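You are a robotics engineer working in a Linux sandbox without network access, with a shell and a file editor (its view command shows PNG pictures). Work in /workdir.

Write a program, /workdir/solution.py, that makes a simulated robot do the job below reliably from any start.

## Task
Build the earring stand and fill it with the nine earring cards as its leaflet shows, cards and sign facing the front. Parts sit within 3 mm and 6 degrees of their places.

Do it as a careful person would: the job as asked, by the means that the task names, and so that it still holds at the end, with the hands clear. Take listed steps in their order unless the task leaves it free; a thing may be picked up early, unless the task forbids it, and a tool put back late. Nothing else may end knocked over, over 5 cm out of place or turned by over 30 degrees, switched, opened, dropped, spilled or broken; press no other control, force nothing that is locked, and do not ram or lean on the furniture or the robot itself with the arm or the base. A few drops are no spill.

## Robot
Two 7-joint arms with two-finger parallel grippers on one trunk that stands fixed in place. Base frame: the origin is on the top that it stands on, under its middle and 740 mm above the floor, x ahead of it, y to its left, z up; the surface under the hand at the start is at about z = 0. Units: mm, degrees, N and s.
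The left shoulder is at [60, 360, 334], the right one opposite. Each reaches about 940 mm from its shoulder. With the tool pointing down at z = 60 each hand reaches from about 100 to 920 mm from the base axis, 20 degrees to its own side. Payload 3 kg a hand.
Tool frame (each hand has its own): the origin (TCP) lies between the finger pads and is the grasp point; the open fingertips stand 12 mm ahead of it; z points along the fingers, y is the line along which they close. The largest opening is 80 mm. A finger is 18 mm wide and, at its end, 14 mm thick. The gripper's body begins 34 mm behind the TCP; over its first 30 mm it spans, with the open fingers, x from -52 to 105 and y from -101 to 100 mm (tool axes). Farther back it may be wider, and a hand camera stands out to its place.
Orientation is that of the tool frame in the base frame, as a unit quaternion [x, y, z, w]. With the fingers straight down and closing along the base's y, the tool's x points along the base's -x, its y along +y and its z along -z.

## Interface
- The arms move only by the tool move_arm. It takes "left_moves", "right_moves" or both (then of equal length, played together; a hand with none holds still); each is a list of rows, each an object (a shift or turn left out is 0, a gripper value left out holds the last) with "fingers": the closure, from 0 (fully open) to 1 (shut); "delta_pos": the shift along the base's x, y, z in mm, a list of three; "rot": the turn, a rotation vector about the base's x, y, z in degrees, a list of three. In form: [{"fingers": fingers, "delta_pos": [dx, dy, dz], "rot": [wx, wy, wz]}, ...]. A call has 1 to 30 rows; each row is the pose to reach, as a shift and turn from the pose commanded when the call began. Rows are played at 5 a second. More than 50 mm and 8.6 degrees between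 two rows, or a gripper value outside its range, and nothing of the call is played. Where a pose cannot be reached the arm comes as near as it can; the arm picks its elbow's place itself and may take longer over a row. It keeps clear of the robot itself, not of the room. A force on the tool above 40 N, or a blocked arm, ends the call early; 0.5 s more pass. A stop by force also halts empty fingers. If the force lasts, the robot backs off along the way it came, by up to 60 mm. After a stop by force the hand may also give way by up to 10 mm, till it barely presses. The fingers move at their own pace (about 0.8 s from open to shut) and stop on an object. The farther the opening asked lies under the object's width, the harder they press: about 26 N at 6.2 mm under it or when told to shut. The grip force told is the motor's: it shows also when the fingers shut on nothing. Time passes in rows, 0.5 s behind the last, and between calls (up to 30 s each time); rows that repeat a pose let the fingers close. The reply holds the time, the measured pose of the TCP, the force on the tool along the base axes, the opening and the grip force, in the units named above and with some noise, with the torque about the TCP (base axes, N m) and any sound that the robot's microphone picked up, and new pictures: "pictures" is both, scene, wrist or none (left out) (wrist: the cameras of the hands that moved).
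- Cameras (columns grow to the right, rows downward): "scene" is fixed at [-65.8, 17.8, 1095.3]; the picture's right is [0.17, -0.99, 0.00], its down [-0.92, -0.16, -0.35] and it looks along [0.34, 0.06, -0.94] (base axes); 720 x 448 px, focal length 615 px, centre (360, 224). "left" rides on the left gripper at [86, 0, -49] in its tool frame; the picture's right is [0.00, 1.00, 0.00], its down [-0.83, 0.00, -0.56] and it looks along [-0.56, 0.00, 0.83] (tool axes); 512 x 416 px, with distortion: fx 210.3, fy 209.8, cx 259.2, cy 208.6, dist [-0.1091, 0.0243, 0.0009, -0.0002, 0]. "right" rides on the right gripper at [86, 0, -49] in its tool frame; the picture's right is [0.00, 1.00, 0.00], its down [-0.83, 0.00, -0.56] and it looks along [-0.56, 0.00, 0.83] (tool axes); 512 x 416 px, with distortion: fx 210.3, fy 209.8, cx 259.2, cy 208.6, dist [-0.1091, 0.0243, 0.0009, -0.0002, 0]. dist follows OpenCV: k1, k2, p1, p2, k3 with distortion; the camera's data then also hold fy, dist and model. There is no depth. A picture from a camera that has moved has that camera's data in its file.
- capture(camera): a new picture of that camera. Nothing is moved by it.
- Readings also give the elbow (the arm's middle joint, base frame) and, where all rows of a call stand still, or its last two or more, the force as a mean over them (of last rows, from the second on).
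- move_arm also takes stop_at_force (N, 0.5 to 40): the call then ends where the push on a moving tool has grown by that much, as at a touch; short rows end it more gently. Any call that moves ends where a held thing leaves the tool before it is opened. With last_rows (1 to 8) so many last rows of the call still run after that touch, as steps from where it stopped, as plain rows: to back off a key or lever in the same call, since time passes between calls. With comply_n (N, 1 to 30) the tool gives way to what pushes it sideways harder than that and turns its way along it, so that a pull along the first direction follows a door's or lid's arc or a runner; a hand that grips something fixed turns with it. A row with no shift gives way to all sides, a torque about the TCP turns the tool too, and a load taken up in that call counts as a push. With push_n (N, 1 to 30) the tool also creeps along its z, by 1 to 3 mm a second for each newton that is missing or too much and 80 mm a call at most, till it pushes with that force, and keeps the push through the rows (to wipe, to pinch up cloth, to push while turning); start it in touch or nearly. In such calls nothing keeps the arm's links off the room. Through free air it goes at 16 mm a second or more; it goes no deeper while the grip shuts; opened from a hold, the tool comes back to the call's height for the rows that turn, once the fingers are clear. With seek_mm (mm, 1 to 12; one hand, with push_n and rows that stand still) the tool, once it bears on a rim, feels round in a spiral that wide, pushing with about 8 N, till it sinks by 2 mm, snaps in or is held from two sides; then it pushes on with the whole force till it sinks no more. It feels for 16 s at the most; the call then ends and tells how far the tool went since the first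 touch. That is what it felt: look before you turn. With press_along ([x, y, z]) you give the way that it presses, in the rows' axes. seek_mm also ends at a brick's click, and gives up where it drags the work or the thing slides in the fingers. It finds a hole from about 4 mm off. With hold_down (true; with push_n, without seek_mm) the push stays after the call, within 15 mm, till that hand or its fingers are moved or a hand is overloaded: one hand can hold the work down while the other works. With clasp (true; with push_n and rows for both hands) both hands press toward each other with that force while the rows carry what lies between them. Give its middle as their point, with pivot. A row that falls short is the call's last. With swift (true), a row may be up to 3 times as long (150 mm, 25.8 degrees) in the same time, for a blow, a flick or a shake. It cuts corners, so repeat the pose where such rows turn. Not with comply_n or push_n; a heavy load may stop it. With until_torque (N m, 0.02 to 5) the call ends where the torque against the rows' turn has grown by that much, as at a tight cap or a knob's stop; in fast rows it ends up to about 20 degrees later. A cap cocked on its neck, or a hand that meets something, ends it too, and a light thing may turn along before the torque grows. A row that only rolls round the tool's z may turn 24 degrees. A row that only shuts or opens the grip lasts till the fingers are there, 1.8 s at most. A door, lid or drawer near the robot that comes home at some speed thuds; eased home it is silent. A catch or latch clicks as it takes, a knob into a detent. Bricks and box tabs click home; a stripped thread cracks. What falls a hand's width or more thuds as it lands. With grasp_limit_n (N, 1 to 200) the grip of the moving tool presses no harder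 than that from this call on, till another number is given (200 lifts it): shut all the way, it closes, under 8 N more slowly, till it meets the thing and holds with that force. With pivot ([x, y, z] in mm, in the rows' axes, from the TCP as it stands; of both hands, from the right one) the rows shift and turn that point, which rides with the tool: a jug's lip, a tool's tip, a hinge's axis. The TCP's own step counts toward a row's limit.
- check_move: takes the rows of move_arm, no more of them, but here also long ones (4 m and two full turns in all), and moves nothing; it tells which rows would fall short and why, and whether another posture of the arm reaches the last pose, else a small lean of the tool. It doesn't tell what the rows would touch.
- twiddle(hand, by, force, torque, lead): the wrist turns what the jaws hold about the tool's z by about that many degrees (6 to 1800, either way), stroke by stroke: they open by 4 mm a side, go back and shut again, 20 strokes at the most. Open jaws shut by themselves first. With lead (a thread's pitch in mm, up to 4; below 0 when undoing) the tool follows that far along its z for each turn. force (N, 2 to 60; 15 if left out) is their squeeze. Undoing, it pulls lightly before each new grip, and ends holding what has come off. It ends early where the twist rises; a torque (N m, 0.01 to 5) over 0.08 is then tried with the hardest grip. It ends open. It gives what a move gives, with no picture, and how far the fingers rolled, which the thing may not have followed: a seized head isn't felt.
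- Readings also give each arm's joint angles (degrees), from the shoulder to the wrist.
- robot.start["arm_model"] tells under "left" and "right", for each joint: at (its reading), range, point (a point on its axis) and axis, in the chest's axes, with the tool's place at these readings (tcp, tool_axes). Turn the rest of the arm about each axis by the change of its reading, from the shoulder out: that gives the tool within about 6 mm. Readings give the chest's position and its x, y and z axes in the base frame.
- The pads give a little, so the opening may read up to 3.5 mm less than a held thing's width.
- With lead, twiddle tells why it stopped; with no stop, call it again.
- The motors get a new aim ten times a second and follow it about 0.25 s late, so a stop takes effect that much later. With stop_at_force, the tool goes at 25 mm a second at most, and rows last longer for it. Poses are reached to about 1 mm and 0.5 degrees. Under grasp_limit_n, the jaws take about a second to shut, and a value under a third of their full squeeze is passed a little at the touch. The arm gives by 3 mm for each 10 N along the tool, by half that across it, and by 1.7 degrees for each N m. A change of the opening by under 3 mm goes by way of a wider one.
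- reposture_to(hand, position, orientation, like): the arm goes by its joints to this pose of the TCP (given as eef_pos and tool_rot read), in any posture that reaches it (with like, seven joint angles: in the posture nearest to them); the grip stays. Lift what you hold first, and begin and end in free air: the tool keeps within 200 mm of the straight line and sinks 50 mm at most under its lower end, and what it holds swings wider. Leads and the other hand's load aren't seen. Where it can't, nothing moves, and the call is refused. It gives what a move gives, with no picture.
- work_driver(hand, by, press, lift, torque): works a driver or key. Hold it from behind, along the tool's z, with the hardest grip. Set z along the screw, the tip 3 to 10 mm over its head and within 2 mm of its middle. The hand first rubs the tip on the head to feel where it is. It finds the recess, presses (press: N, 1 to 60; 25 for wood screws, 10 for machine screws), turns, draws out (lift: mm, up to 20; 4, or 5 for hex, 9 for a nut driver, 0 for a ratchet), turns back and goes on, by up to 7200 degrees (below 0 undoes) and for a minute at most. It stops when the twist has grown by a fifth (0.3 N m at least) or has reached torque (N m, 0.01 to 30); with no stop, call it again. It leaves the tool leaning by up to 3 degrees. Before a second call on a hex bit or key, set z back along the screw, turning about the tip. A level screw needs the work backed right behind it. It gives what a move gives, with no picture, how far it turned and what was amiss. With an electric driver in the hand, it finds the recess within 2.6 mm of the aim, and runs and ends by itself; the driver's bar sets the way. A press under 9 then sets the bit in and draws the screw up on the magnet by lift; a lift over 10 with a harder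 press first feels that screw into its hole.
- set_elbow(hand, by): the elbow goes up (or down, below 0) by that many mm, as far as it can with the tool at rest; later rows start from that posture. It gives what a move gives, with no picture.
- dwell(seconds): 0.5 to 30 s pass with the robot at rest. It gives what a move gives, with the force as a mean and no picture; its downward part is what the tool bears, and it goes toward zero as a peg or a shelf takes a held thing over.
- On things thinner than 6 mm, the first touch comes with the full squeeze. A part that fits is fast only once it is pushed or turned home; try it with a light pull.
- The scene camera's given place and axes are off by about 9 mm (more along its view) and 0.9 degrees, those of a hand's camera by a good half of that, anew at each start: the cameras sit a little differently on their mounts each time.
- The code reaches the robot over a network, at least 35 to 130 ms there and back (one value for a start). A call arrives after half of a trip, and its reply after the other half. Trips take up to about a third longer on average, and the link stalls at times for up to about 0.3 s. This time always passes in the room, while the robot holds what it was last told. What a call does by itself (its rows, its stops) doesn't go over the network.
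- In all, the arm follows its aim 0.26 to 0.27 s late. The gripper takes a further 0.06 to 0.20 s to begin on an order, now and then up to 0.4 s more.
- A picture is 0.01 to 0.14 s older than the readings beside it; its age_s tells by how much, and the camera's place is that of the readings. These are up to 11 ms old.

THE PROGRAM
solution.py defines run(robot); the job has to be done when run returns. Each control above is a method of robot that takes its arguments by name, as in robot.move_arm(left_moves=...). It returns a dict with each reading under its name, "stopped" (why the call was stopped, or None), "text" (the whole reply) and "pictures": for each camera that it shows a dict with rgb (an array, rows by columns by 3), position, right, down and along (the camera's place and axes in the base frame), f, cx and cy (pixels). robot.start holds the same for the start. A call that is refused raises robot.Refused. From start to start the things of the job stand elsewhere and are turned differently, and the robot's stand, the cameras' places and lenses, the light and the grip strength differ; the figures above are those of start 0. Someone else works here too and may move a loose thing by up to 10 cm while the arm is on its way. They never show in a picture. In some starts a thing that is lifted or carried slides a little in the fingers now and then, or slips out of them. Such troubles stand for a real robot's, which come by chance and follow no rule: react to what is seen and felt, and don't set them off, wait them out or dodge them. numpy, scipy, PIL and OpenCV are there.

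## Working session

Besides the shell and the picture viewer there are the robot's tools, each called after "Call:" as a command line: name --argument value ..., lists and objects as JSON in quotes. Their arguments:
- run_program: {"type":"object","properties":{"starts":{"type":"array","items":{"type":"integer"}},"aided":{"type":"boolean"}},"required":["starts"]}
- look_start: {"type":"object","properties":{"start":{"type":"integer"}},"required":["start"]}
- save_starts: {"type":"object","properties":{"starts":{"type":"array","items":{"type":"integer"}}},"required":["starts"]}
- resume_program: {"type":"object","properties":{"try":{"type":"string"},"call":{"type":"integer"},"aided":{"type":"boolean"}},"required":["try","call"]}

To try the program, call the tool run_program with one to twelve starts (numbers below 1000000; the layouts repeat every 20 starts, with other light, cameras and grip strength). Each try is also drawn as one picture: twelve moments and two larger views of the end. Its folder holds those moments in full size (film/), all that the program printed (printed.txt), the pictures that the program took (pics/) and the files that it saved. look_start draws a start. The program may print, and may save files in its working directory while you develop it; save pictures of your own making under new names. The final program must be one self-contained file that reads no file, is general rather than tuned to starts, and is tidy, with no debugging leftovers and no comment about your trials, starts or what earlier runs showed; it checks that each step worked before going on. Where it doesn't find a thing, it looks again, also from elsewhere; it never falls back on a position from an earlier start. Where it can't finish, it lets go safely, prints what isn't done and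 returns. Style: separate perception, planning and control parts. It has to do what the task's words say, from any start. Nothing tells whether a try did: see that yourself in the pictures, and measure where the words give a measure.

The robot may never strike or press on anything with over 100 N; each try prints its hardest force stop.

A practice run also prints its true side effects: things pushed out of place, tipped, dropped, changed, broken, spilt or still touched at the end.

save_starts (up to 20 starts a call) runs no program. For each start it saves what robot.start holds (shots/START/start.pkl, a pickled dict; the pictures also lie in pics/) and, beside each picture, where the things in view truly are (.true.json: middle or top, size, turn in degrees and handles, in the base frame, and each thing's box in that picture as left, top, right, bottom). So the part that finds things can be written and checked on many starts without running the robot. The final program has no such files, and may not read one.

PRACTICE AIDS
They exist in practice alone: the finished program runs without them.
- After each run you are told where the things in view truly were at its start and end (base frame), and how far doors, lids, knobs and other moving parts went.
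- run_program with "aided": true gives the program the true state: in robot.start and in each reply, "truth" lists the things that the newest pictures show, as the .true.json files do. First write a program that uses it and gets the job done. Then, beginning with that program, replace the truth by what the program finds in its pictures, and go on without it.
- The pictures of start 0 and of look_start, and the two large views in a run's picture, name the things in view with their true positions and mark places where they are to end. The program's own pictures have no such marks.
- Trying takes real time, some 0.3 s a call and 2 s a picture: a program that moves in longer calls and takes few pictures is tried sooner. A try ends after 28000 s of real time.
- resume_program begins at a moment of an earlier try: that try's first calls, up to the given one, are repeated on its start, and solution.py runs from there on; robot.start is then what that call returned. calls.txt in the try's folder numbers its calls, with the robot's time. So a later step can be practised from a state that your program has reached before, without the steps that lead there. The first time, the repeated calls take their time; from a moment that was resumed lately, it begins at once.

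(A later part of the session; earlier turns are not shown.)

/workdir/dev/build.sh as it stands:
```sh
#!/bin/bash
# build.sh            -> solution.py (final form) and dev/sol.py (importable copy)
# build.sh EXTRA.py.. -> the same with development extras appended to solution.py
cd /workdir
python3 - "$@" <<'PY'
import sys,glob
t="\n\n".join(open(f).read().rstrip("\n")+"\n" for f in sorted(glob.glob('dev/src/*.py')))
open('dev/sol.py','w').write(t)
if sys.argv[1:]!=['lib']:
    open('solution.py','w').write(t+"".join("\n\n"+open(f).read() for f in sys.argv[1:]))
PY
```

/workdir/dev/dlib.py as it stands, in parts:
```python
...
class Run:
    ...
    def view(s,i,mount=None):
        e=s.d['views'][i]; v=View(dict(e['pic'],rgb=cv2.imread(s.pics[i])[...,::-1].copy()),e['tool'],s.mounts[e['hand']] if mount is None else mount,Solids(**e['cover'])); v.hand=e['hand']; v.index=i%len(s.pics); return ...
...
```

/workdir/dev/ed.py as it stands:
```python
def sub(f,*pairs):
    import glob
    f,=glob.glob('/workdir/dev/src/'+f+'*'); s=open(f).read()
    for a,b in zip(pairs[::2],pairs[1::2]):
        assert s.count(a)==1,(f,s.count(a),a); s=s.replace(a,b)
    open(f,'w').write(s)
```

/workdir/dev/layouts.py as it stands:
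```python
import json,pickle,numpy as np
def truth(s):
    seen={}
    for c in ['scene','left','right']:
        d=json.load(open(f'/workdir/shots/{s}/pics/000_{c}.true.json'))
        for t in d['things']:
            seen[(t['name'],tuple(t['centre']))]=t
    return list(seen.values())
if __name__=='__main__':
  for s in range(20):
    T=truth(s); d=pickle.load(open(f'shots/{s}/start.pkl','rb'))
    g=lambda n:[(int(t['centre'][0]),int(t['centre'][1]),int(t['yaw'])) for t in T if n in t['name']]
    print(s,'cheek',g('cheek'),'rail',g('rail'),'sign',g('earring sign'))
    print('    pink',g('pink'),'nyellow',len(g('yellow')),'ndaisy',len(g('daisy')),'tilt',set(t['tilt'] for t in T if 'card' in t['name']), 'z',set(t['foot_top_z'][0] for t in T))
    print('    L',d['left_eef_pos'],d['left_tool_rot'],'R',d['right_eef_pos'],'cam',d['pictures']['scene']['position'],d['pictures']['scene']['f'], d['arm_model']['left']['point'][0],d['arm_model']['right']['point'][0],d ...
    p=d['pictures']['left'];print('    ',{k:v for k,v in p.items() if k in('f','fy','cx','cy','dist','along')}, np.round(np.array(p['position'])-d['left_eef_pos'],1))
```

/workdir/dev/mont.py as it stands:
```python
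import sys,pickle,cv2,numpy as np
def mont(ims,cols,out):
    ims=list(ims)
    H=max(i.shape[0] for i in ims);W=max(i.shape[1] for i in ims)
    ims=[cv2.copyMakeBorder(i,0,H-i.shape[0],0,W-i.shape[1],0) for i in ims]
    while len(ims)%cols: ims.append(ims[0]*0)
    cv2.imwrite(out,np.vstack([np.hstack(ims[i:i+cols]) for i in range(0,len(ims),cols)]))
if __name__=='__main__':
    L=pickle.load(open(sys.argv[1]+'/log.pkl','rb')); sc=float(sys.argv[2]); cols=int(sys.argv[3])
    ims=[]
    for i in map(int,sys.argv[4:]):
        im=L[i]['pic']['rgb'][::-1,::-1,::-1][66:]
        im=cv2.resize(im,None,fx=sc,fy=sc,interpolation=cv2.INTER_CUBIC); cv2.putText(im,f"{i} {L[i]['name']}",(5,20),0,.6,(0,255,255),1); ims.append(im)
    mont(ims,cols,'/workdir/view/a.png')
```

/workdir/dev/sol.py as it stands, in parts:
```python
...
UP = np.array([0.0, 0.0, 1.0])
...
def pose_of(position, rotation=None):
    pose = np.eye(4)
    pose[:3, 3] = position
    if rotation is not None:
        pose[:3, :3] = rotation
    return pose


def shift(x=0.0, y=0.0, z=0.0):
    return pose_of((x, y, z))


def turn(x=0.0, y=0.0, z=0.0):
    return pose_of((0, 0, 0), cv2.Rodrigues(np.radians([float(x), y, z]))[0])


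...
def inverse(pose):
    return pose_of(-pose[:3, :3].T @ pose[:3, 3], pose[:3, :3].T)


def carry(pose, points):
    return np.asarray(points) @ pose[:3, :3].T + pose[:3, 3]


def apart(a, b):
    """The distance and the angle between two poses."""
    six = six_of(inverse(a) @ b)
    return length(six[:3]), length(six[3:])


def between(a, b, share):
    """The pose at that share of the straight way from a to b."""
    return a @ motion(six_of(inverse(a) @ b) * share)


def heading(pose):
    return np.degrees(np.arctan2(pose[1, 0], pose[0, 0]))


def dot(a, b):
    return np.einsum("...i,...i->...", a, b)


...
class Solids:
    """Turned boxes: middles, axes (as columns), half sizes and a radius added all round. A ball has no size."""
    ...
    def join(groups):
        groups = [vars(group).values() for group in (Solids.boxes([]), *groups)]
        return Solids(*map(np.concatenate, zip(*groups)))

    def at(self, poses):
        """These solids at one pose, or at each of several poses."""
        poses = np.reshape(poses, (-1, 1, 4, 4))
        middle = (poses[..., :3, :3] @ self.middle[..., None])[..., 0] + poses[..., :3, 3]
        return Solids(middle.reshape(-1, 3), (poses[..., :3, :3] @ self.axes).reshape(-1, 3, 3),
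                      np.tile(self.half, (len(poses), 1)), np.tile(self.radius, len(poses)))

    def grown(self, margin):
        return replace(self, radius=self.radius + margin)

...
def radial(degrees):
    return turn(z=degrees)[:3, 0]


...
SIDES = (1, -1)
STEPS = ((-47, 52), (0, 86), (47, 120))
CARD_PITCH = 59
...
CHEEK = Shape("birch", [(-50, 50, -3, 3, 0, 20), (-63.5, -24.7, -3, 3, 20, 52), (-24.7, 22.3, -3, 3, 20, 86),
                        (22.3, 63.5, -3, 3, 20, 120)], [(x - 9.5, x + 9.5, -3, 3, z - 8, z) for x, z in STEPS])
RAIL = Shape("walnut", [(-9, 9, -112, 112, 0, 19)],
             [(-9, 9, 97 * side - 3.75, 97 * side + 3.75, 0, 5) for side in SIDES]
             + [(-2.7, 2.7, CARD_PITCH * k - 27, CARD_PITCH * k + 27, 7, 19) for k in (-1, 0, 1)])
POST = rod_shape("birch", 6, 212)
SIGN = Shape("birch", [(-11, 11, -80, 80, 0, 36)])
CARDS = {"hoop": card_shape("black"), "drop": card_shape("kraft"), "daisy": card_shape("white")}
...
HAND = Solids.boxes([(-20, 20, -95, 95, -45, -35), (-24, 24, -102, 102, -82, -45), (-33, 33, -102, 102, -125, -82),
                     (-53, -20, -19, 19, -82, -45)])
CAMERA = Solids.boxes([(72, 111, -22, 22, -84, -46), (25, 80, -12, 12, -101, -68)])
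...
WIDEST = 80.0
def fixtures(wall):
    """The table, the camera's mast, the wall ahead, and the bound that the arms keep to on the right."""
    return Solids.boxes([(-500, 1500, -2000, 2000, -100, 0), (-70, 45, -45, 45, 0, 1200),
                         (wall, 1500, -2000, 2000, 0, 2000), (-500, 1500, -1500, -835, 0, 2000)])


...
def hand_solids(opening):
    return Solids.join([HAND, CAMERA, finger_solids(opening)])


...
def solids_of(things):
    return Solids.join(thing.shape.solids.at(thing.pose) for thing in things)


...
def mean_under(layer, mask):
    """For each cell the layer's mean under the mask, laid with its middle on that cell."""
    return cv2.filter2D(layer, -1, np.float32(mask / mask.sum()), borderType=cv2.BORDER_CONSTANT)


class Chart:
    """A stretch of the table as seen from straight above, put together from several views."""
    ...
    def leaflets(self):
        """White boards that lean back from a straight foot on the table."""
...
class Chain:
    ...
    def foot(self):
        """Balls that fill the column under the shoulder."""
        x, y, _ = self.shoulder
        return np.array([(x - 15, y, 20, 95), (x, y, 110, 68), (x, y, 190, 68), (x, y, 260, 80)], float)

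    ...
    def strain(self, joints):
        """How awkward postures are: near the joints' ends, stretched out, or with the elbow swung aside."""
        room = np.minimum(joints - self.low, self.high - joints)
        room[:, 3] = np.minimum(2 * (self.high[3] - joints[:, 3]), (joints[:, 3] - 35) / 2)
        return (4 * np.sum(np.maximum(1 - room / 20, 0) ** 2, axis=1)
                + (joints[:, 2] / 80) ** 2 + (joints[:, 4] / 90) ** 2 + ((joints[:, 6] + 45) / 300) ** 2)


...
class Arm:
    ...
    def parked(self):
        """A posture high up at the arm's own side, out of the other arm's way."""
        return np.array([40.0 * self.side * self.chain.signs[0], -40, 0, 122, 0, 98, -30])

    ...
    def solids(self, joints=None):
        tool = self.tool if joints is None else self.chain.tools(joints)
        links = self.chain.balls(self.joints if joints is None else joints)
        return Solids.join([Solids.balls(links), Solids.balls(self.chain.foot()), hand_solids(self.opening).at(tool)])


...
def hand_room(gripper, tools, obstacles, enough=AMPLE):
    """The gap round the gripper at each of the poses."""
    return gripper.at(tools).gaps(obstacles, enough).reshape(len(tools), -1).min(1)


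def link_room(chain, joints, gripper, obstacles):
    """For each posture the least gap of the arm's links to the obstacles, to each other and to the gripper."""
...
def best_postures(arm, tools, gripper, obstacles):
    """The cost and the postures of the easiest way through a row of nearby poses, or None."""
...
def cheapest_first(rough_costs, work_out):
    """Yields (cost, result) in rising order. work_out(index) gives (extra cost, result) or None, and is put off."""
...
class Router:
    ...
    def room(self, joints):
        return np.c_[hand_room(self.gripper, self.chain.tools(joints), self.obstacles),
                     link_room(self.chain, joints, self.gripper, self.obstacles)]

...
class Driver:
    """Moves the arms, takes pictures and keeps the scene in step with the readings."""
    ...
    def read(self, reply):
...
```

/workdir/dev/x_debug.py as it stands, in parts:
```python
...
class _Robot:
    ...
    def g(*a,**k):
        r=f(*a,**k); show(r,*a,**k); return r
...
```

View /workdir/view/a.png

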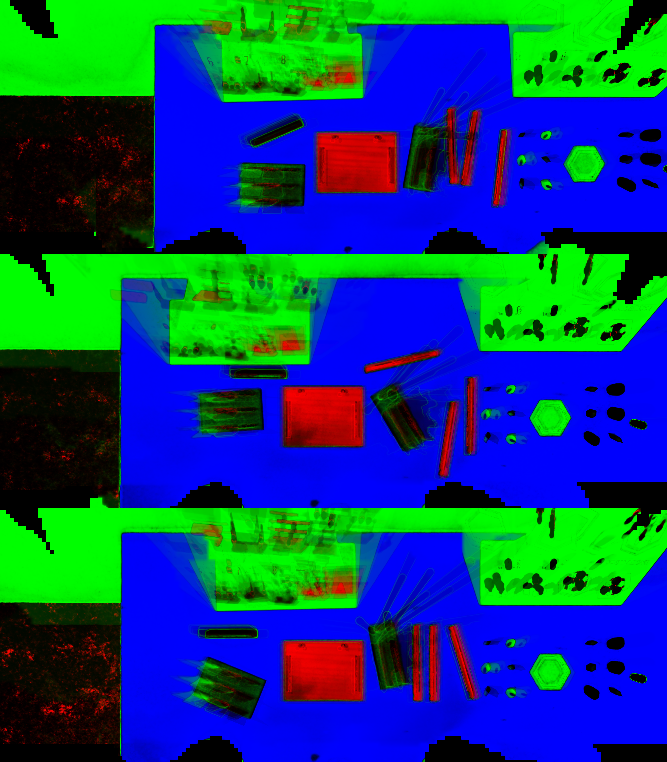

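```bash
cd /workdir; dev/py - <<'E'
from ed import sub
sub('22','(mean_under(table, before) > 0.35)','(mean_under(table, before) > 0.45)','(200, 2 * half), 0.25)','(200, 2 * half), 0.4)')
sub('10','''class Thing:
    name: str
    shape: Shape
    pose: np.ndarray
''','''class Thing:
    """Something in the room. `carrier` is the block or the base that it stands in, and moves with."""
    name: str
    shape: Shape
    pose: np.ndarray
    carrier: "Thing" = None
''','''        self.material = material
        self.solids''','''        self.material = material
        self.solids''')
sub('30','''    """What is known of one arm. `aim` is the commanded pose, `grip` the pose of the load in the tool frame."""''',
'''    """What is known of one arm. `aim` is the commanded pose, `grip` the pose of the load in the tool frame,
    and `booked` are the postures that it is about to take, which the other arm leaves room for."""''',
'''    grip: np.ndarray = None
''','''    grip: np.ndarray = None
    booked: tuple = ()
''','''    def obstacles(self, arm, without=(), partner_joints=None):
        things = [thing for thing in self.things if thing is not arm.load and thing not in without]
        return Solids.join([self.fixtures, solids_of(things), self.partner(arm).solids(partner_joints)])
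''','''    def group(self, thing):
        """The thing's carrier with all that it carries."""
        carrier = thing.carrier or thing
        return [carrier] + [other for other in self.things if other.carrier is carrier]

    def obstacles(self, arm, without=(), partner_parked=False):
        things = [thing for thing in self.things if thing is not arm.load and thing not in without]
        partner = self.partner(arm)
        postures = [partner.parked] if partner_parked else [None, *partner.booked]
        return Solids.join([self.fixtures, solids_of(things), *map(partner.solids, postures)])
''')
E
cat > dev/src/32_transfers.py <<'E'
@dataclass
class Grasp:
    """The tool's pose in a part's frame, the part's width between the fingers, and the opening to come with."""
    pose: np.ndarray
    width: float
    opening: float
    cost: float


def top_grasps(points, yaws, width, opening, rolls=(0,), most_tilt=60):
    """Grasps from above at points (x, y, z, cost), tilted about the closing line. At yaw 0 that line is y."""
    tilts = [tilt for tilt in (0, 10, -10, 20, -20, 32, -32, 45, -45, 60, -60, 75, -75, 90, -90) if abs(tilt) <= most_tilt]
    return [Grasp(shift(x, y, z) @ turn(z=yaw) @ turn(y=180 + tilt) @ turn(x=roll), width, opening,
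                  cost + (tilt / 35) ** 2 + abs(roll) / 4)
            for (x, y, z, cost), yaw, tilt, roll in itertools.product(points, yaws, tilts, rolls)]


@dataclass
class Handling:
    """How a kind of part is gripped and set in place."""
    grasps: list
    yaws: tuple        # turns about its upright that leave it the same
    depth: float       # from the first touch down to its seat
    push: float        # the force in N at which a descent stops
    sights: tuple      # (azimuth to either side, dip, distance) for the other hand's camera


ALL_ROUND = tuple(range(0, 360, 30))
CARD_HANDLING = Handling(top_grasps([(0, 0, 67, 0)], (90, -90), 1.5, 22), (0,), 12, 3.0, ((35, 25, 140),))
HANDLING = {
    CHEEK: Handling(top_grasps([(32, 0, 107, 0), (47, 0, 103, 0.7)], (0, 180), 6, 26), (0,), 20, 4.0, ((75, 30, 170),)),
    RAIL: Handling(top_grasps([(0, y, 14.5, abs(y) / 25) for y in (0, 20, -20, 40, -40)], (90, -90), 18, 32, most_tilt=32),
                   (0, 180), 13, 4.0, ((55, 30, 230),)),
    POST: Handling(top_grasps([(0, 0, 196, 0)], ALL_ROUND, 12, 30), ALL_ROUND, 20, 4.0, ((100, 30, 190),)),
    SIGN: Handling(top_grasps([(0, y, 27, abs(y) / 25) for y in (0, 20, -20)], (90, -90), 22, 42), (0,), 12, 4.0,
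                   ((50, 10, 190),)),
    **dict.fromkeys(CARDS.values(), CARD_HANDLING),
}
HOVER = 22.0
LIFT = 60.0


def straightened(pose):
    """A nearly upright pose, set upright about its foot."""
    return shift(*pose[:3, 3]) @ turn(z=heading(pose)) if pose[2, 2] > 0.98 else pose


@dataclass
class Reach:
    """A straight way for a hand, from a pose in free air to one at the work: the poses, postures and cost."""
    tools: list
    postures: list
    cost: float


class Reacher:
    """Judges straight ways for one arm that handles a part, with the other arm parked."""

    def __init__(self, scene, arm, part):
        cards = [thing for thing in scene.things if thing.shape in CARDS.values() and thing is not part]
        self.arm, self.part = arm, part
        # A card in a slot rocks out of the way.
        self.obstacles = Solids.join([scene.obstacles(arm, [part, *cards], True), solids_of(cards).grown(-3)])

    def tightness(self, ways, opening):
        """The cost of the narrow gaps on each way, given as (first pose, last pose). Endless where it is blocked."""
        ways = np.array(ways)
        tools = np.stack([ways[:, 0], ways.mean(1), ways[:, 1]], axis=1)
        gaps = hand_solids(opening).at(tools).gaps(self.obstacles, 15).reshape(len(ways), 3, -1).min(1)
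        body, fingers = gaps[:, :-6].min(1), gaps[:, -6:].min(1)
        cost = 3 * (1 - body / 15) ** 2 + 3 * np.maximum(1 - fingers / 5, 0) ** 2
        return np.where((body > 2) & (fingers > 0.2), cost, np.inf)

    def reach(self, way, opening):
        cost = self.tightness([way], opening)[0]
        found = np.isfinite(cost) and best_postures(self.arm, way, hand_solids(opening), self.obstacles)
        return Reach(list(way), found[1], cost + found[0]) if found else None

    def deliveries(self, goal, grasp):
        """The ways to set the part at the goal with that grasp, the cheapest first."""
        handling = HANDLING[self.part.shape]
        ways = [[goal @ shift(z=height) @ turn(z=yaw) @ grasp.pose for height in (handling.depth + HOVER, 0)]
                for yaw in handling.yaws]
        reaches = [self.reach(way, grasp.width + RELEASE) for way in ways]
        return sorted(filter(None, reaches), key=lambda reach: reach.cost)


RELEASE = 12.0


def fetching_way(part, grasp):
    tool = straightened(part.pose) @ grasp.pose
    return shift(z=LIFT) @ tool, tool


def transfers(scene, part, goal):
    """Yields (cost, (arm, grasp, reach)) for the ways to take the part so that it can be set at the goal."""
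    handling = HANDLING[part.shape]
    options = list(itertools.product([Reacher(scene, arm, part) for arm in scene.arms.values()], handling.grasps))
    known = {}

    def work_out(index):
        reacher, grasp = options[index]
        fetch = reacher.reach(fetching_way(part, grasp), grasp.opening)
        if not fetch:
            return None
        key = reacher, min(tuple((turn(z=yaw) @ grasp.pose).round(2).ravel()) for yaw in handling.yaws)
        if key not in known:
            known[key] = reacher.deliveries(goal, grasp)
        return known[key] and (fetch.cost + known[key][0].cost, (reacher.arm, grasp, fetch))

    return cheapest_first(np.array([grasp.cost for _, grasp in options]), work_out)


LEAFLET_ROWS = (("hoop", "drop", "hoop"), ("daisy", "hoop", "daisy"), ("drop", "daisy", "drop"))
# From the top row down, the cards go in leaning forward by this much, so that the hand misses the rows above.
CARD_LEANS = (3.0, 4.5, 7.0)
SIGN_HEIGHT = 206.0


@dataclass(eq=False)
class Place:
    """A place on the stand: for which shape, its pose in the base's frame, and the places that bear it."""
    name: str
    shape: Shape
    local: np.ndarray
    bearers: tuple = ()
    lean: float = 0.0
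    part: Thing = None

    def seat(self, base):
        """Where the part comes to rest, given how its bearers sit."""
        pose = base.pose @ self.local
        if self.bearers and self.shape is not SIGN:
            shares = [bearer.sitting(base) @ inverse(bearer.local) @ self.local for bearer in self.bearers]
            pose[:2, 3] = np.mean(shares, axis=0)[:2, 3]
        return pose

    def sitting(self, base):
        """The pose of its part, told with the turn that is nearest to the place's."""
        poses = [self.part.pose @ turn(z=yaw) for yaw in HANDLING[self.shape].yaws]
        return min(poses, key=lambda pose: apart(pose, base.pose @ self.local)[1])

    def goal(self, base):
        return self.seat(base) @ turn(y=-self.lean)


def leaflet_places():
    """The places in the order of the leaflet's steps."""
    words = {1: "left", 0: "middle", -1: "right"}
    cheeks = [Place(f"{words[side]} cheek", CHEEK, shift(-8.5, 97 * side, 6)) for side in SIDES]
    rails = [Place(f"{level} rail", RAIL, shift(x - 8.5, 0, z - 7), tuple(cheeks))
             for level, (x, z) in zip(("bottom", "middle", "top"), STEPS)]
    cards = [Place(f"{words[side]} card on the {rail.name}", CARDS[kind], rail.local @ shift(0, CARD_PITCH * side, 7),
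                   (rail,), lean)
             for rail, kinds, lean in zip(rails[::-1], LEAFLET_ROWS, CARD_LEANS) for side, kind in zip(words, kinds)]
    posts = [Place(f"{words[side]} post", POST, shift(70, 60 * side, 6)) for side in SIDES]
    return cheeks + rails + cards + posts + [Place("sign", SIGN, shift(70, 0, SIGN_HEIGHT), tuple(posts))]
E
dev/build.sh lib; cat > dev/t4.py <<'E'
from dlib import *
class R: pass
runs=['12_0','12_1','11_2']+[f'12_{s}' for s in range(3,10)]+[f'13_{s}' for s in (10,12,13,14,15,16,17,18)]+['11_19']
for n in (sys.argv[1:] or runs):
    r=Run(n); rb=R(); rb.start=r.d['start']; d=Driver(rb); sc=d.scene; sc.fixtures=fixtures(739)
    sc.things=[t for t in r.things if t.name!='leaflet']+Chart([r.view(i) for i in range(4)]).leaflets(); base=sc.things[0]
    for a in sc.arms.values(): a.joints=a.parked; a.tool=a.chain.tools(a.joints)[0]
    if r.startno in(1,9,15,16):
        s=[t for t in sc.things if t.shape is SIGN][0]; s.pose=s.pose@turn(z=180)
    out=[];t0=time.time()
    for p in leaflet_places():
        c=[]
        for t in sc.things:
            if t.shape is p.shape and t.carrier is not base:
                x=next(transfers(sc,t,p.goal(base)),None)
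                if x: c.append((x,t))
        if not c:
            out.append('NONE'); t=[t for t in sc.things if t.shape is p.shape and t.carrier is not base][0]
        else:
            (cost,(arm,g,f)),t=min(c,key=lambda e:e[0][0]); out.append('%s%.0f/%.0f'%(arm.hand[0],cost,np.degrees(np.arccos(-g.pose[2,2]))))
        t.pose=p.seat(base)@turn(y=-4 if p.lean else 0); t.carrier=base; p.part=t
    print(n,' '.join(out),round(time.time()-t0))
E
dev/py dev/t4.py
```

```text
12_0 r3/10 l2/20 r2/0 l2/0 r4/10 r1/0 r1/0 r1/0 r2/10 r3/0 r4/10 r3/0 NONE r3/10 r1/0 r1/10 l1/0 5
12_1 l3/0 l1/10 r2/10 r3/10 r5/10 r1/0 r1/0 r1/0 r1/0 r1/0 r2/0 r2/0 r3/0 r3/10 r1/10 r0/0 r2/20 6
11_2 l11/10 NONE l6/10 l5/20 r4/10 l1/10 l1/20 l2/32 l5/10 l13/10 NONE l6/10 l9/0 l10/0 l1/10 l1/20 l1/0 6
12_3 r3/10 l1/10 l2/10 l1/0 l1/0 r1/10 r1/0 r1/0 r2/10 r3/0 r3/10 r3/10 r5/20 r3/10 l1/0 r1/10 NONE 5
12_4 r3/0 l1/10 r3/0 r2/10 r4/10 r1/0 r1/0 r1/10 r1/0 r2/0 r2/0 r2/0 r9/20 r6/20 r1/10 r0/0 l1/0 6
12_5 l3/0 l1/10 r1/0 r3/10 r4/10 r1/0 r1/0 r1/0 r1/0 r2/0 r2/0 r2/0 r6/20 r6/0 l1/0 r0/0 r1/0 6
12_6 l4/0 l3/10 r2/0 r3/20 l3/0 l1/0 l1/10 r1/10 r2/0 l3/10 l2/0 r2/0 r3/10 r2/10 r1/0 l1/0 NONE 7
12_7 r3/10 l1/10 r1/0 l2/0 r4/20 r1/0 r1/0 r1/0 l1/0 l2/0 r2/10 r2/0 r3/10 r3/10 r1/0 l1/0 NONE 6
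12_8 l3/10 l2/20 r1/0 r8/10 NONE l1/0 r1/0 r1/0 r2/10 l2/0 r1/0 r2/10 r2/10 r2/10 l1/0 r1/0 l3/10 5
12_9 l3/10 l1/10 r2/10 r5/10 r6/10 r1/10 r1/0 r1/0 r2/0 r2/0 r2/0 r3/10 r3/20 r3/0 r1/10 r1/0 r1/10 6
13_10 r3/10 r1/10 r1/0 l2/0 r3/10 l1/10 r2/0 r2/10 r2/0 r3/0 r2/0 r3/0 r4/0 l3/20 r1/0 r1/10 NONE 7
13_12 l11/10 NONE l6/10 l5/32 l3/10 l1/10 l1/20 l2/32 l5/10 l13/10 NONE l6/10 l8/0 l10/0 l1/10 l1/20 NONE 8
13_13 l3/0 NONE r2/10 l2/10 r3/10 r1/0 r1/0 l1/10 r1/0 l2/10 r3/10 r2/0 r3/0 r4/10 l1/0 l1/0 NONE 6
13_14 l10/0 r3/0 r3/0 r2/0 r3/10 l2/32 l3/32 l3/32 NONE NONE l11/10 l10/10 l10/10 l9/10 l1/10 l1/0 l1/0 7
13_15 l7/0 r2/10 r2/10 r1/0 r2/0 l2/32 l3/10 l2/20 NONE NONE l11/10 l10/10 l10/0 l10/10 l1/0 l1/0 l1/20 6
13_16 l3/10 l1/10 r1/0 r2/10 l2/0 r1/0 r1/0 r1/10 r2/10 r2/0 r3/10 r2/10 r6/20 r3/10 r1/0 l1/0 l1/10 6
13_17 r3/0 l1/10 r2/10 r2/10 r2/10 r1/0 r1/0 r1/0 r2/0 NONE r3/10 r3/10 r9/20 l13/20 r1/0 l1/0 l2/0 6
13_18 l3/10 NONE r2/10 r3/10 r3/10 r1/10 r1/10 r1/0 r3/10 r1/0 r5/10 r2/0 r8/20 r4/10 l1/0 r1/10 l1/10 7
11_19 r3/0 l1/10 r1/0 l2/0 r6/10 r1/10 r1/0 r1/10 r1/0 r3/0 r2/0 r2/0 r6/10 r6/20 r1/10 r0/0 r1/0 7
```

```bash
cd /workdir; python3 - <<'E'
s=open('dev/t4.py').read()
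s=s.replace("""        if not c:
""","""        if not c and os.environ.get('WHY'):
            for t in sc.things:
                if t.shape is p.shape and t.carrier is not base:
                    for arm in sc.arms.values():
                        q=Reacher(sc,arm,t); H=HANDLING[t.shape]; G=H.grasps
                        ft=[np.isfinite(q.tightness([fetching_way(t,g)],g.opening)[0]) for g in G]; fr=[bool(q.reach(fetching_way(t,g),g.opening)) for g in G]
                        dt=[np.isfinite(q.tightness([[p.goal(base)@shift(z=h)@g.pose for h in(40,0)]],g.width+RELEASE)[0]) for g in G]; dr=[bool(q.deliveries(p.goal(base),g)) for g in G]
                        print('   ',p.name,t.pose[:2,3].round(),round(heading(t.pose)),arm.hand[0],sum(ft),sum(fr),'|',sum(dt),sum(dr),'base',base.pose[:2,3].round())
        if not c:
""")
open('dev/t4.py','w').write(s)
E
WHY=1 dev/py dev/t4.py 12_0 11_2 12_3 12_6 12_8 13_13 13_14 13_17
```

```text
    middle card on the bottom rail [235. 367.] 3 l 18 1 | 10 10 base [330.  80.]
    middle card on the bottom rail [235. 367.] 3 r 6 1 | 10 10 base [330.  80.]
12_0 r3/10 l2/20 r2/0 l2/0 r4/10 r1/0 r1/0 r1/0 r2/10 r3/0 r4/10 r3/0 NONE r3/10 r1/0 r1/10 l1/0 6
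    right cheek [219. 249.] 4 l 15 2 | 22 22 base [330. 430.]
    right cheek [219. 249.] 4 r 11 3 | 22 12 base [330. 430.]
    right card on the middle rail [170. 747.] 14 l 18 18 | 4 0 base [330. 430.]
    right card on the middle rail [170. 747.] 14 r 18 0 | 4 2 base [330. 430.]
    right card on the middle rail [213. 758.] 14 l 18 18 | 4 0 base [330. 430.]
    right card on the middle rail [213. 758.] 14 r 18 0 | 4 2 base [330. 430.]
11_2 l11/10 NONE l6/10 l5/20 r4/10 l1/10 l1/20 l2/32 l5/10 l13/10 NONE l6/10 l9/0 l10/0 l1/10 l1/20 l1/0 9
    sign [448. 298.] -13 l 0 0 | 58 58 base [330.  80.]
    sign [448. 298.] -13 r 0 0 | 58 58 base [330.  80.]
12_3 r3/10 l1/10 l2/10 l1/0 l1/0 r1/10 r1/0 r1/0 r2/10 r3/0 r3/10 r3/10 r5/20 r3/10 l1/0 r1/10 NONE 6
    sign [457. 218.] -1 l 0 0 | 58 58 base [330.  30.]
    sign [457. 218.] -1 r 0 0 | 58 58 base [330.  30.]
12_6 l4/0 l3/10 r2/0 r3/20 l3/0 l1/0 l1/10 r1/10 r2/0 l3/10 l2/0 r2/0 r3/10 r2/10 r1/0 l1/0 NONE 9
    top rail [ 350. -298.] 87 l 0 0 | 65 66 base [330. -20.]
    top rail [ 350. -298.] 87 r 0 0 | 65 66 base [330. -20.]
12_8 l3/10 l2/20 r1/0 r8/10 NONE l1/0 r1/0 r1/0 r2/10 l2/0 r1/0 r2/10 r2/10 r2/10 l1/0 r1/0 l3/10 6
    right cheek [ 228. -275.] -6 l 13 3 | 18 18 base [330. -70.]
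    right cheek [ 228. -275.] -6 r 15 2 | 18 18 base [330. -70.]
    sign [460. 204.] -1 l 0 0 | 58 58 base [330. -70.]
    sign [460. 204.] -1 r 0 0 | 58 58 base [330. -70.]
13_13 l3/0 NONE r2/10 l2/10 r3/10 r1/0 r1/0 l1/10 r1/0 l2/10 r3/10 r2/0 r3/0 r4/10 l1/0 l1/0 NONE 7
    left card on the middle rail [225. 617.] 9 l 17 17 | 6 0 base [330. 330.]
    left card on the middle rail [225. 617.] 9 r 17 0 | 6 4 base [330. 330.]
    left card on the middle rail [270. 624.] 9 l 18 18 | 6 0 base [330. 330.]
    left card on the middle rail [270. 624.] 9 r 18 0 | 6 4 base [330. 330.]
    left card on the middle rail [314. 631.] 9 l 18 18 | 6 0 base [330. 330.]
    left card on the middle rail [314. 631.] 9 r 18 0 | 6 4 base [330. 330.]
    middle card on the middle rail [243. 500.] 9 l 16 12 | 6 0 base [330. 330.]
    middle card on the middle rail [243. 500.] 9 r 16 0 | 6 6 base [330. 330.]
13_14 l10/0 r3/0 r3/0 r2/0 r3/10 l2/32 l3/32 l3/32 NONE NONE l11/10 l10/10 l10/10 l9/10 l1/10 l1/0 l1/0 8
    middle card on the middle rail [219. 271.] -22 l 16 3 | 6 6 base [330.  30.]
    middle card on the middle rail [219. 271.] -22 r 7 5 | 6 6 base [330.  30.]
13_17 r3/0 l1/10 r2/10 r2/10 r2/10 r1/0 r1/0 r1/0 r2/0 NONE r3/10 r3/10 r9/20 l13/20 r1/0 l1/0 l2/0 6
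```

```bash
cd /workdir; cat > dev/t5.py <<'E'
from dlib import *
class R: pass
r=Run('13_14'); rb=R(); rb.start=r.d['start']; d=Driver(rb); sc=d.scene; sc.fixtures=fixtures(739); base=r.things[0]
a=sc.arms['left']; ch=a.chain; print(ch.low,ch.high,sc.arms['right'].chain.low,sc.arms['right'].chain.high)
for p in leaflet_places()[5:14]:
    for g in CARD_HANDLING.grasps:
        if g.cost>0: continue
        for h in(0,34):
            tool=p.goal(base)@shift(z=h)@g.pose; J=ch.postures(tool)
            if not len(J): print(p.name,h,'none'); continue
            room=link_room(ch,J,hand_solids(14),sc.fixtures); st=ch.strain(J); k=st.argmin(); m=room.argmax()
            print(p.name[:4],p.name[-11:-5],h,len(J),J[k].round(),'%.1f %.0f'%(st[k],room[k]),'|',J[m].round(),'%.1f %.0f'%(st[m],room[m]))
E
dev/py dev/t5.py | sed -n '1,4p;13,28p'
```

```text
[-164.  -99. -164.    6. -164.  -33. -209.] [164.  99. 164. 174. 164. 179. 119.] [-164.  -99. -164.    6. -164.  -33. -209.] [164.  99. 164. 174. 164. 179. 119.]Traceback (most recent call last):
  File "/workdir/dev/t5.py", line 9, in <module>
    tool=p.goal(base)@shift(z=h)@g.pose; J=ch.postures(tool)
         ~~~~~~^^^^^^
  File "/workdir/dev/sol.py", line 1183, in goal
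    return self.seat(base) @ turn(y=-self.lean)
           ~~~~~~~~~^^^^^^
  File "/workdir/dev/sol.py", line 1173, in seat
    shares = [bearer.sitting(base) @ inverse(bearer.local) @ self.local for bearer in self.bearers]
              ~~~~~~~~~~~~~~^^^^^^
  File "/workdir/dev/sol.py", line 1179, in sitting
    poses = [self.part.pose @ turn(z=yaw) for yaw in HANDLING[self.shape].yaws]
             ^^^^^^^^^^^^^^
AttributeError: 'NoneType' object has no attribute 'pose'
```

```bash
cd /workdir; sed -i 's/tool=p.goal(base)/tool=base.pose@p.local@turn(y=-p.lean)/' dev/t5.py; dev/py dev/t5.py | sed -n '14,29p'
```

```text
left middle 0 56 [ 73. -16. -69. 156. 147. -30. -57.] 6.3 39 | [-118.    9.  118.  154.  162.  -27.  -75.] 10.7 43
left card on the middle rail 34 none
left middle 0 42 [ -87.  -15.   69.  156. -147.  -30.   43.] 6.3 37 | [ 62.  -9. -62. 154. 162. -27. 105.] 9.7 43
left card on the middle rail 34 none
midd middle 0 56 [ 87. -15. -69. 156. 147. -30. -43.] 6.3 37 | [ -62.   -9.   62.  154. -162.  -27. -105.] 9.1 43
middle card on the middle rail 34 none
midd middle 0 28 [ -74.  -16.   69.  156. -147.  -30.   57.] 6.4 39 | [ 118.    9. -118.  154. -162.  -27.   75.] 10.8 43
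middle card on the middle rail 34 none
righ middle 0 52 [108. -15. -77. 153. 146. -31. -29.] 6.7 45 | [-81.   6. 107. 151. 163. -28. -49.] 10.7 47
right card on the middle rail 34 none
righ middle 0 30 [ -68.  -17.   77.  153. -147.  -30.   71.] 6.9 45 | [ -62.   -9.   77.  151. -162.  -28.   89.] 9.9 46
right card on the middle rail 34 none
left bottom 0 112 [ 51. -13. -46. 167. 146. -17. -53.] 3.6 11 | [ -58.   -9.   36.  166. -151.  -17. -139.] 4.0 15
left bottom 34 84 [ 44. -21. -39. 167. 147. -26. -55.] 5.2 6 | [-155.   16.  154.  165.  162.  -24.  -75.] 13.7 6
left bottom 0 78 [ -65.  -11.   41.  167. -145.  -18.   33.] 3.6 15 | [ -58.   -9.   36.  166. -151.  -17.   41.] 3.9 15
left bottom 34 56 [ -58.  -19.   34.  167. -148.  -26.   37.] 5.2 6 | [ 35. -19. -33. 166. 155. -25. 115.] 8.7 6
```

```bash
cd /workdir; cat > dev/t5.py <<'E'
from dlib import *
class R: pass
for n in('11_2','13_13'):
  r=Run(n); rb=R(); rb.start=r.d['start']; d=Driver(rb); sc=d.scene; sc.fixtures=fixtures(739); base=r.things[0]; sc.things=r.things
  print([(t.name,t.pose[:2,3].round()) for t in r.things if t.shape in(CHEEK,POST)])
  p=leaflet_places()[1]
  for t in [t for t in r.things if t.shape is CHEEK]:
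   for a in sc.arms.values():
    q=Reacher(sc,a,t)
    for L in(60,30):
     sol.LIFT=L; o=[]
     for g in HANDLING[CHEEK].grasps[:22]:
        f=q.reach(fetching_way(t,g),g.opening)
        if f:
            dl=q.deliveries(p.goal(base),g); o.append('%+d/%d:%.0f,%s'%(np.degrees(np.arcsin(g.pose[0,2])),g.pose[1,1],f.cost,'%.0f'%dl[0].cost if dl else '-'))
     print(t.pose[:2,3].round(),a.hand[0],L,' '.join(o))
E
dev/py dev/t5.py
```

```text
[('cheek', array([219., 249.])), ('cheek', array([222., 205.])), ('post', array([319., 256.])), ('post', array([322., 212.]))]
[219. 249.] l 60 +9/1:9,-
[219. 249.] l 30 +9/1:6,-
[219. 249.] r 60 +0/1:3,- +9/1:4,-
[219. 249.] r 30 +0/1:3,- +9/1:4,-
[222. 205.] l 60 +9/1:9,- +20/1:9,-
[222. 205.] l 30 +9/1:7,- +20/1:7,-
[222. 205.] r 60 +0/1:3,- +9/1:2,- +20/1:4,-
[222. 205.] r 30 +0/1:3,- +9/1:2,- +20/1:4,-
[('cheek', array([ 233., -232.])), ('cheek', array([ 228., -275.])), ('post', array([ 332., -242.])), ('post', array([ 328., -285.]))]
[ 233. -232.] l 60 +0/1:3,- +9/1:2,-
[ 233. -232.] l 30 +0/1:3,- +9/1:2,-
[ 233. -232.] r 60 +9/1:8,-
[ 233. -232.] r 30 +9/1:6,-
[ 228. -275.] l 60 +0/1:3,- +9/1:5,-
[ 228. -275.] l 30 +0/1:3,- +9/1:5,-
[ 228. -275.] r 60 +9/1:8,-
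[ 228. -275.] r 30 +9/1:6,-
```

```bash
cd /workdir; cat > dev/src/32_transfers.py <<'E'
X, Y, Z = np.eye(3)
TILTS = (0, 8, 16, 25, 35, 45, 60, 75, 90)


@dataclass(eq=False)
class Grasp:
    """The tool's pose in a part's frame, the part's width between the fingers, and the opening to come with.
    With `rock` the hand comes leaning to one finger's side, and the closing fingers rock the part on its edge."""
    pose: np.ndarray
    width: float
    opening: float
    cost: float
    rock: float = 0.0


def grasps_of(shape, along, across, spare, points, most_tilt=60, cost=0.0):
    """Grasps that come along one axis and close across another, at points (x, y, z, cost), in all tilts."""
    width, grasps = abs(dot(shape.high - shape.low, across)) if shape is not POST else 12.0, []
    tilts = sorted({side * tilt for tilt in TILTS for side in SIDES if tilt <= most_tilt})
    for (*point, extra), side, tilt in itertools.product(points, SIDES, tilts):
        pose = pose_of(point, np.c_[np.cross(side * across, along), side * across, along]) @ turn(y=tilt)
        grasps.append(Grasp(pose, width, min(width + spare, WIDEST), cost + extra + (tilt / 40) ** 2))
    room = hand_room(Solids.join([HAND, CAMERA]), [grasp.pose for grasp in grasps], shape.solids)
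    return list(itertools.compress(grasps, room > 4))


def with_rocking(grasps):
    return grasps + [replace(grasp, rock=rock, opening=grasp.opening + abs(rock), cost=grasp.cost + abs(rock) / 5)
                     for grasp in grasps if grasp.pose[2, 2] < -0.999 for rock in (7, -7, 14, -14, 20, -20)]


@dataclass
class Handling:
    """How a kind of part is gripped and set in place."""
    grasps: list
    yaws: tuple        # turns about its upright that leave it the same
    depth: float       # from the first touch down to its seat
    push: float        # the force in N at which a descent stops
    sight: tuple       # azimuth to either side, dip and distance for the other hand's camera


def along_y(z, offsets):
    return [(0, y, z, abs(y) / 25) for y in sorted({side * offset for offset in offsets for side in SIDES})]


HANDLING = {
    CHEEK: Handling(grasps_of(CHEEK, -Z, Y, 20, [(32, 0, 107, 0), (47, 0, 103, 0.7), (-14, 0, 74, 0.5), (-52, 0, 36, 2)], 75),
                    (0,), 20, 4.0, (75, 30, 170)),
    RAIL: Handling(grasps_of(RAIL, -Z, X, 14, along_y(14.5, (0, 20, 40, 60, 74)), 25), (0, 180), 13, 4.0, (55, 30, 230)),
    POST: Handling([grasp for yaw in range(0, 180, 30) for grasp in grasps_of(POST, -Z, radial(yaw), 18, [(0, 0, 196, 0)], 45)],
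                   tuple(range(0, 360, 30)), 20, 4.0, (100, 30, 190)),
    SIGN: Handling(with_rocking(grasps_of(SIGN, -Z, X, 18, along_y(27, (0, 20, 40)), 45)), (0,), 12, 4.0, (50, 10, 190)),
    **dict.fromkeys(CARDS.values(), Handling(grasps_of(CARDS["hoop"], -Z, X, 20, along_y(67, (0, 13))),
                                             (0,), 12, 3.0, (35, 25, 140))),
}
HOVER = 20.0
RELEASE = 12.0
LEAFLET_ROWS = (("hoop", "drop", "hoop"), ("daisy", "hoop", "daisy"), ("drop", "daisy", "drop"))
# From the top row down: how far the cards lean forward in the slot and above it, so that the hand misses the rows behind.
CARD_LEANS = ((2.0, 0.0), (4.0, -3.0), (7.0, 7.0))
SIGN_HEIGHT = 206.0


@dataclass(eq=False)
class Place:
    """A place on the stand: for which shape, its pose in the base's frame, and the places that bear it."""
    name: str
    shape: Shape
    base: Thing
    local: np.ndarray
    bearers: tuple = ()
    leans: tuple = (0.0, 0.0)
    part: Thing = None

    @property
    def hover(self):
        return HANDLING[self.shape].depth + HOVER

    def sitting(self):
        """The pose of its part, told with the turn that is nearest to the place's."""
        poses = [self.part.pose @ turn(z=yaw) for yaw in HANDLING[self.shape].yaws]
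        return min(poses, key=lambda pose: apart(pose, self.base.pose @ self.local)[1])

    def seat(self):
        """Where the part comes to rest, given how its bearers sit."""
        pose = self.base.pose @ self.local
        if self.bearers:
            tops = [carry(bearer.sitting(), bearer.shape.high * UP) - carry(self.base.pose @ bearer.local, bearer.shape.high * UP)
                    for bearer in self.bearers]
            pose[:2, 3] += np.mean(tops, axis=0)[:2]
        return pose

    def above(self, height):
        """The part's pose on its way down, at a height above the seat."""
        return self.seat() @ turn(y=-np.interp(height, (0, self.hover), self.leans)) @ shift(z=height)


def leaflet_places(base):
    """The places in the order of the leaflet's steps."""
    words = {1: "left", 0: "middle", -1: "right"}
    cheeks = [Place(f"{words[side]} cheek", CHEEK, base, shift(-8.5, 97 * side, 6)) for side in SIDES]
    rails = [Place(f"{level} rail", RAIL, base, shift(x - 8.5, 0, z - 7), tuple(cheeks))
             for level, (x, z) in zip(("bottom", "middle", "top"), STEPS)]
    cards = [Place(f"{words[side]} card on the {rail.name}", CARDS[kind], base,
                   rail.local @ shift(0, CARD_PITCH * side, 7), (rail,), leans)
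             for rail, kinds, leans in zip(rails[::-1], LEAFLET_ROWS, CARD_LEANS) for side, kind in zip(words, kinds)]
    posts = [Place(f"{words[side]} post", POST, base, shift(70, 60 * side, 6)) for side in SIDES]
    return cheeks + rails + cards + posts + [Place("sign", SIGN, base, shift(70, 0, SIGN_HEIGHT), tuple(posts))]


def straightened(pose):
    """A nearly upright pose, set upright about its foot."""
    return shift(*pose[:3, 3]) @ turn(z=heading(pose)) if pose[2, 2] > 0.98 else pose


def gripping_pose(part, grasp):
    tool = straightened(part.pose) @ grasp.pose
    edge = shift(0, np.sign(grasp.rock) * grasp.width / 2, tool[2, 3])
    return tool @ edge @ turn(x=grasp.rock) @ inverse(edge)


@dataclass
class Reach:
    """A straight way for a hand, from a pose in free air to one at the work: the poses, postures and cost."""
    tools: list
    postures: list
    cost: float


class Reacher:
    """Judges straight ways for one arm that handles a part, with the other arm parked."""

    def __init__(self, scene, arm, part):
        cards = [thing for thing in scene.things if thing.shape in CARDS.values() and thing is not part]
        self.arm, self.part = arm, part
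        # A card in a slot rocks out of the way.
        self.obstacles = Solids.join([scene.obstacles(arm, [part, *cards], True), solids_of(cards).grown(-3)])

    def reach(self, way, opening):
        hand = hand_solids(opening)
        gaps = hand.at([*way, between(*way, 0.5)]).gaps(self.obstacles, 15).reshape(3, -1).min(0)
        body, fingers = gaps[:-6].min(), gaps[-6:].min()
        found = body > 2 and fingers > 0.2 and best_postures(self.arm, way, hand, self.obstacles)
        tightness = 3 * (1 - body / 15) ** 2 + 3 * max(1 - fingers / 5, 0) ** 2
        return Reach(way, found[1], tightness + found[0]) if found else None

    def fetch(self, grasp):
        """The way to take the part with that grasp, or None."""
        tool = gripping_pose(self.part, grasp)
        reaches = [self.reach([shift(z=lift) @ tool, tool], grasp.opening) for lift in (60, 36)]
        return min(filter(None, reaches), key=lambda reach: reach.cost + (reach is reaches[1]), default=None)

    def delivery(self, place, grasp):
        """The way to set the part in its place with that grasp, or None."""
        reaches = [self.reach([place.above(height) @ turn(z=yaw) @ grasp.pose for height in (place.hover, 0)],
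                              grasp.width + RELEASE) for yaw in HANDLING[place.shape].yaws]
        return min(filter(None, reaches), key=lambda reach: reach.cost, default=None)


def transfers(scene, part, place):
    """Yields (cost, (arm, grasp, reach)) for the ways to take the part so that it can be set in the place."""
    handling = HANDLING[part.shape]
    options = list(itertools.product([Reacher(scene, arm, part) for arm in scene.arms.values()], handling.grasps))
    known = {}

    def work_out(index):
        reacher, grasp = options[index]
        fetch = reacher.fetch(grasp)
        if not fetch:
            return None
        key = reacher, min(tuple((turn(z=yaw) @ grasp.pose).round(2).ravel()) for yaw in handling.yaws)
        if key not in known:
            known[key] = reacher.delivery(place, grasp)
        return known[key] and (fetch.cost + known[key].cost, (reacher.arm, grasp, fetch))

    return cheapest_first(np.array([grasp.cost for _, grasp in options]), work_out)
E
python3 - <<'E'
s=open('dev/t4.py').read()
a=s.index("                        ft=["); b=s.index("        if not c:\n")
s=s[:a]+"""                        fr=[bool(q.fetch(g)) for g in G]; dr=[bool(q.delivery(p,g)) for g in G]
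                        print('   ',p.name,t.pose[:2,3].round(),round(heading(t.pose)),arm.hand[0],sum(fr),'|',sum(dr),'base',base.pose[:2,3].round())
"""+s[b:]
s=s.replace('leaflet_places()','leaflet_places(base)').replace('p.goal(base)','p').replace('p.seat(base)@turn(y=-4 if p.lean else 0)','p.seat()@turn(y=-4 if p.leans[0] else 0)').replace("np.degrees(np.arccos(-g.pose[2,2]))))","np.degrees(np.arccos(-g.pose[2,2])))+('R%d'%g.rock if g.rock else ''))")
open('dev/t4.py','w').write(s)
E
dev/build.sh lib; (WHY=1 dev/py dev/t4.py 12_0 12_1 11_2 12_{3..9} > /tmp/a &  WHY=1 dev/py dev/t4.py 13_10 13_{12..18} 11_19 > /tmp/b; wait); cat /tmp/a /tmp/b
```

```text
    middle card on the bottom rail [235. 367.] 3 l 18 | 26 base [330.  80.]
    middle card on the bottom rail [235. 367.] 3 r 9 | 26 base [330.  80.]
12_0 r3/8 l2/8 r2/0 l2/0 r3/8 r1/0 r1/0 r1/0 r3/8 r4/0 r3/16 r3/16 NONE r3/0 r1/0 r1/8 l1/8 19
12_1 l3/8 l1/8 r2/16 r3/0 r4/8 r1/0 r1/0 l1/8 r2/0 r1/0 r2/0 r2/0 r3/0 r3/16 r1/8 r0/0 r2/16 21
    right cheek [222. 205.] 4 l 6 | 24 base [330. 430.]
    right cheek [222. 205.] 4 r 7 | 14 base [330. 430.]
    right card on the middle rail [213. 758.] 14 l 70 | 0 base [330. 430.]
    right card on the middle rail [213. 758.] 14 r 0 | 11 base [330. 430.]
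    right card on the middle rail [257. 769.] 14 l 63 | 0 base [330. 430.]
    right card on the middle rail [257. 769.] 14 r 0 | 11 base [330. 430.]
11_2 l9/8 NONE l6/8 l5/25 r4/16 l1/16 l1/25 l2/25 l3/25 l9/16 NONE l4/45 l8/0 l10/8 l1/16 l1/16 l1/0 26
12_3 r3/8 r1/8 l1/0 l2/0 l1/0 r1/8 r1/0 r1/16 r2/8 r2/0 r3/16 r3/8 r4/16 r3/16 l1/0 r1/8 l2/0R-7 17
12_4 l3/8 l1/8 r3/8 r2/16 r4/0 r1/0 r1/0 r1/8 r2/0 r2/0 r2/0 r2/0 r9/16 r7/16 r1/8 r0/0 l1/0 21
12_5 l3/0 l1/8 r1/0 r4/0 r4/0 r1/0 r1/0 r1/0 r2/0 r2/0 r2/0 r2/8 r6/8 l5/35 r1/8 r0/0 r1/0 20
12_6 l3/8 l2/16 l2/0 r2/16 r2/8 l1/0 r1/8 r1/8 r2/0 r3/8 r2/8 r2/0 r3/8 r2/8 r1/0 l1/0 l8/0R-20 17
12_7 r3/8 r1/8 r1/0 r1/8 r3/25 r1/0 r1/8 r1/8 l1/0 l2/0 r2/8 r2/0 r3/16 r3/8 r1/0 l1/0 l4/0R-14 21
12_8 l3/8 l2/8 r1/0 l5/8 r6/8 l1/0 r1/0 r1/0 r1/0 l2/8 r1/0 r2/0 r2/8 r2/8 r1/8 r1/0 r2/0R7 19
12_9 l3/8 l1/8 r2/16 r5/8 r6/8 r1/8 r1/0 r1/0 r2/0 r2/0 r2/0 r3/16 r3/16 r3/0 r1/8 r1/0 r1/8 22
13_10 r3/8 r1/8 r1/0 l2/0 r3/16 r2/25 r2/0 r2/8 r2/0 r3/0 r3/0 r3/16 l4/16 r3/0 r1/0 r1/8 l4/0R14 26
    right cheek [221. 218.] 4 l 5 | 24 base [330. 431.]
    right cheek [221. 218.] 4 r 4 | 14 base [330. 431.]
    right card on the middle rail [255. 735.] 0 l 63 | 0 base [330. 431.]
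    right card on the middle rail [255. 735.] 0 r 0 | 9 base [330. 431.]
    right card on the middle rail [300. 735.] 0 l 63 | 0 base [330. 431.]
    right card on the middle rail [300. 735.] 0 r 0 | 9 base [330. 431.]
13_12 l9/8 NONE l6/8 r5/0 r4/16 l1/16 l1/25 l2/25 l3/25 l9/16 NONE l4/45 l8/0 l10/0 l1/16 l1/16 l4/0R-7 29
    right cheek [ 228. -275.] -6 l 2 | 28 base [330. -70.]
    right cheek [ 228. -275.] -6 r 1 | 28 base [330. -70.]
13_13 l3/0 NONE r1/8 l2/8 r3/8 r1/0 r1/0 l1/8 r2/0 r2/0 r2/0 r2/0 r3/0 l3/25 l1/0 r1/16 r2/0R7 16
    middle card on the middle rail [243. 500.] 9 l 41 | 0 base [330. 330.]
    middle card on the middle rail [243. 500.] 9 r 0 | 22 base [330. 330.]
13_14 l10/0 r3/0 r3/0 r2/0 r3/8 l2/25 l2/25 l4/35 l4/45 NONE l6/16 l10/16 l10/8 l13/8 l1/8 l1/8 l1/0 22
    middle card on the middle rail [240. 540.] 8 l 48 | 0 base [330. 330.]
    middle card on the middle rail [240. 540.] 8 r 0 | 22 base [330. 330.]
13_15 l7/0 r2/8 r2/8 r1/0 r2/8 l2/25 l2/8 l3/25 l4/45 NONE l5/25 l10/8 l10/8 l10/8 l1/0 l1/0 l1/16 21
13_16 l3/8 l1/8 r1/0 r1/8 l2/0 r1/0 r1/8 r1/8 r2/8 r2/0 r3/8 r3/8 r4/16 r3/8 r1/0 l1/0 l1/8 18
13_17 r3/8 l1/8 r2/8 r2/8 r2/8 r1/0 r1/8 r1/0 r2/0 r5/16 r3/16 r3/16 r6/16 r6/8 r1/0 l1/0 l2/0 19
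    right cheek [ 236. -226.] 3 l 4 | 27 base [330. -20.]
    right cheek [ 236. -226.] 3 r 6 | 32 base [330. -20.]
13_18 l3/8 NONE r2/16 r2/0 r2/0 r1/0 r1/8 r1/0 r3/8 r1/0 r4/16 r2/8 r6/16 r4/8 r1/8 r1/8 l1/8 18
11_19 l3/8 l1/8 r1/0 l2/0 r4/8 r1/16 r1/0 r1/8 r2/0 r3/0 r2/0 r2/0 r5/8 r5/16 r1/8 r0/0 r1/0 26
```

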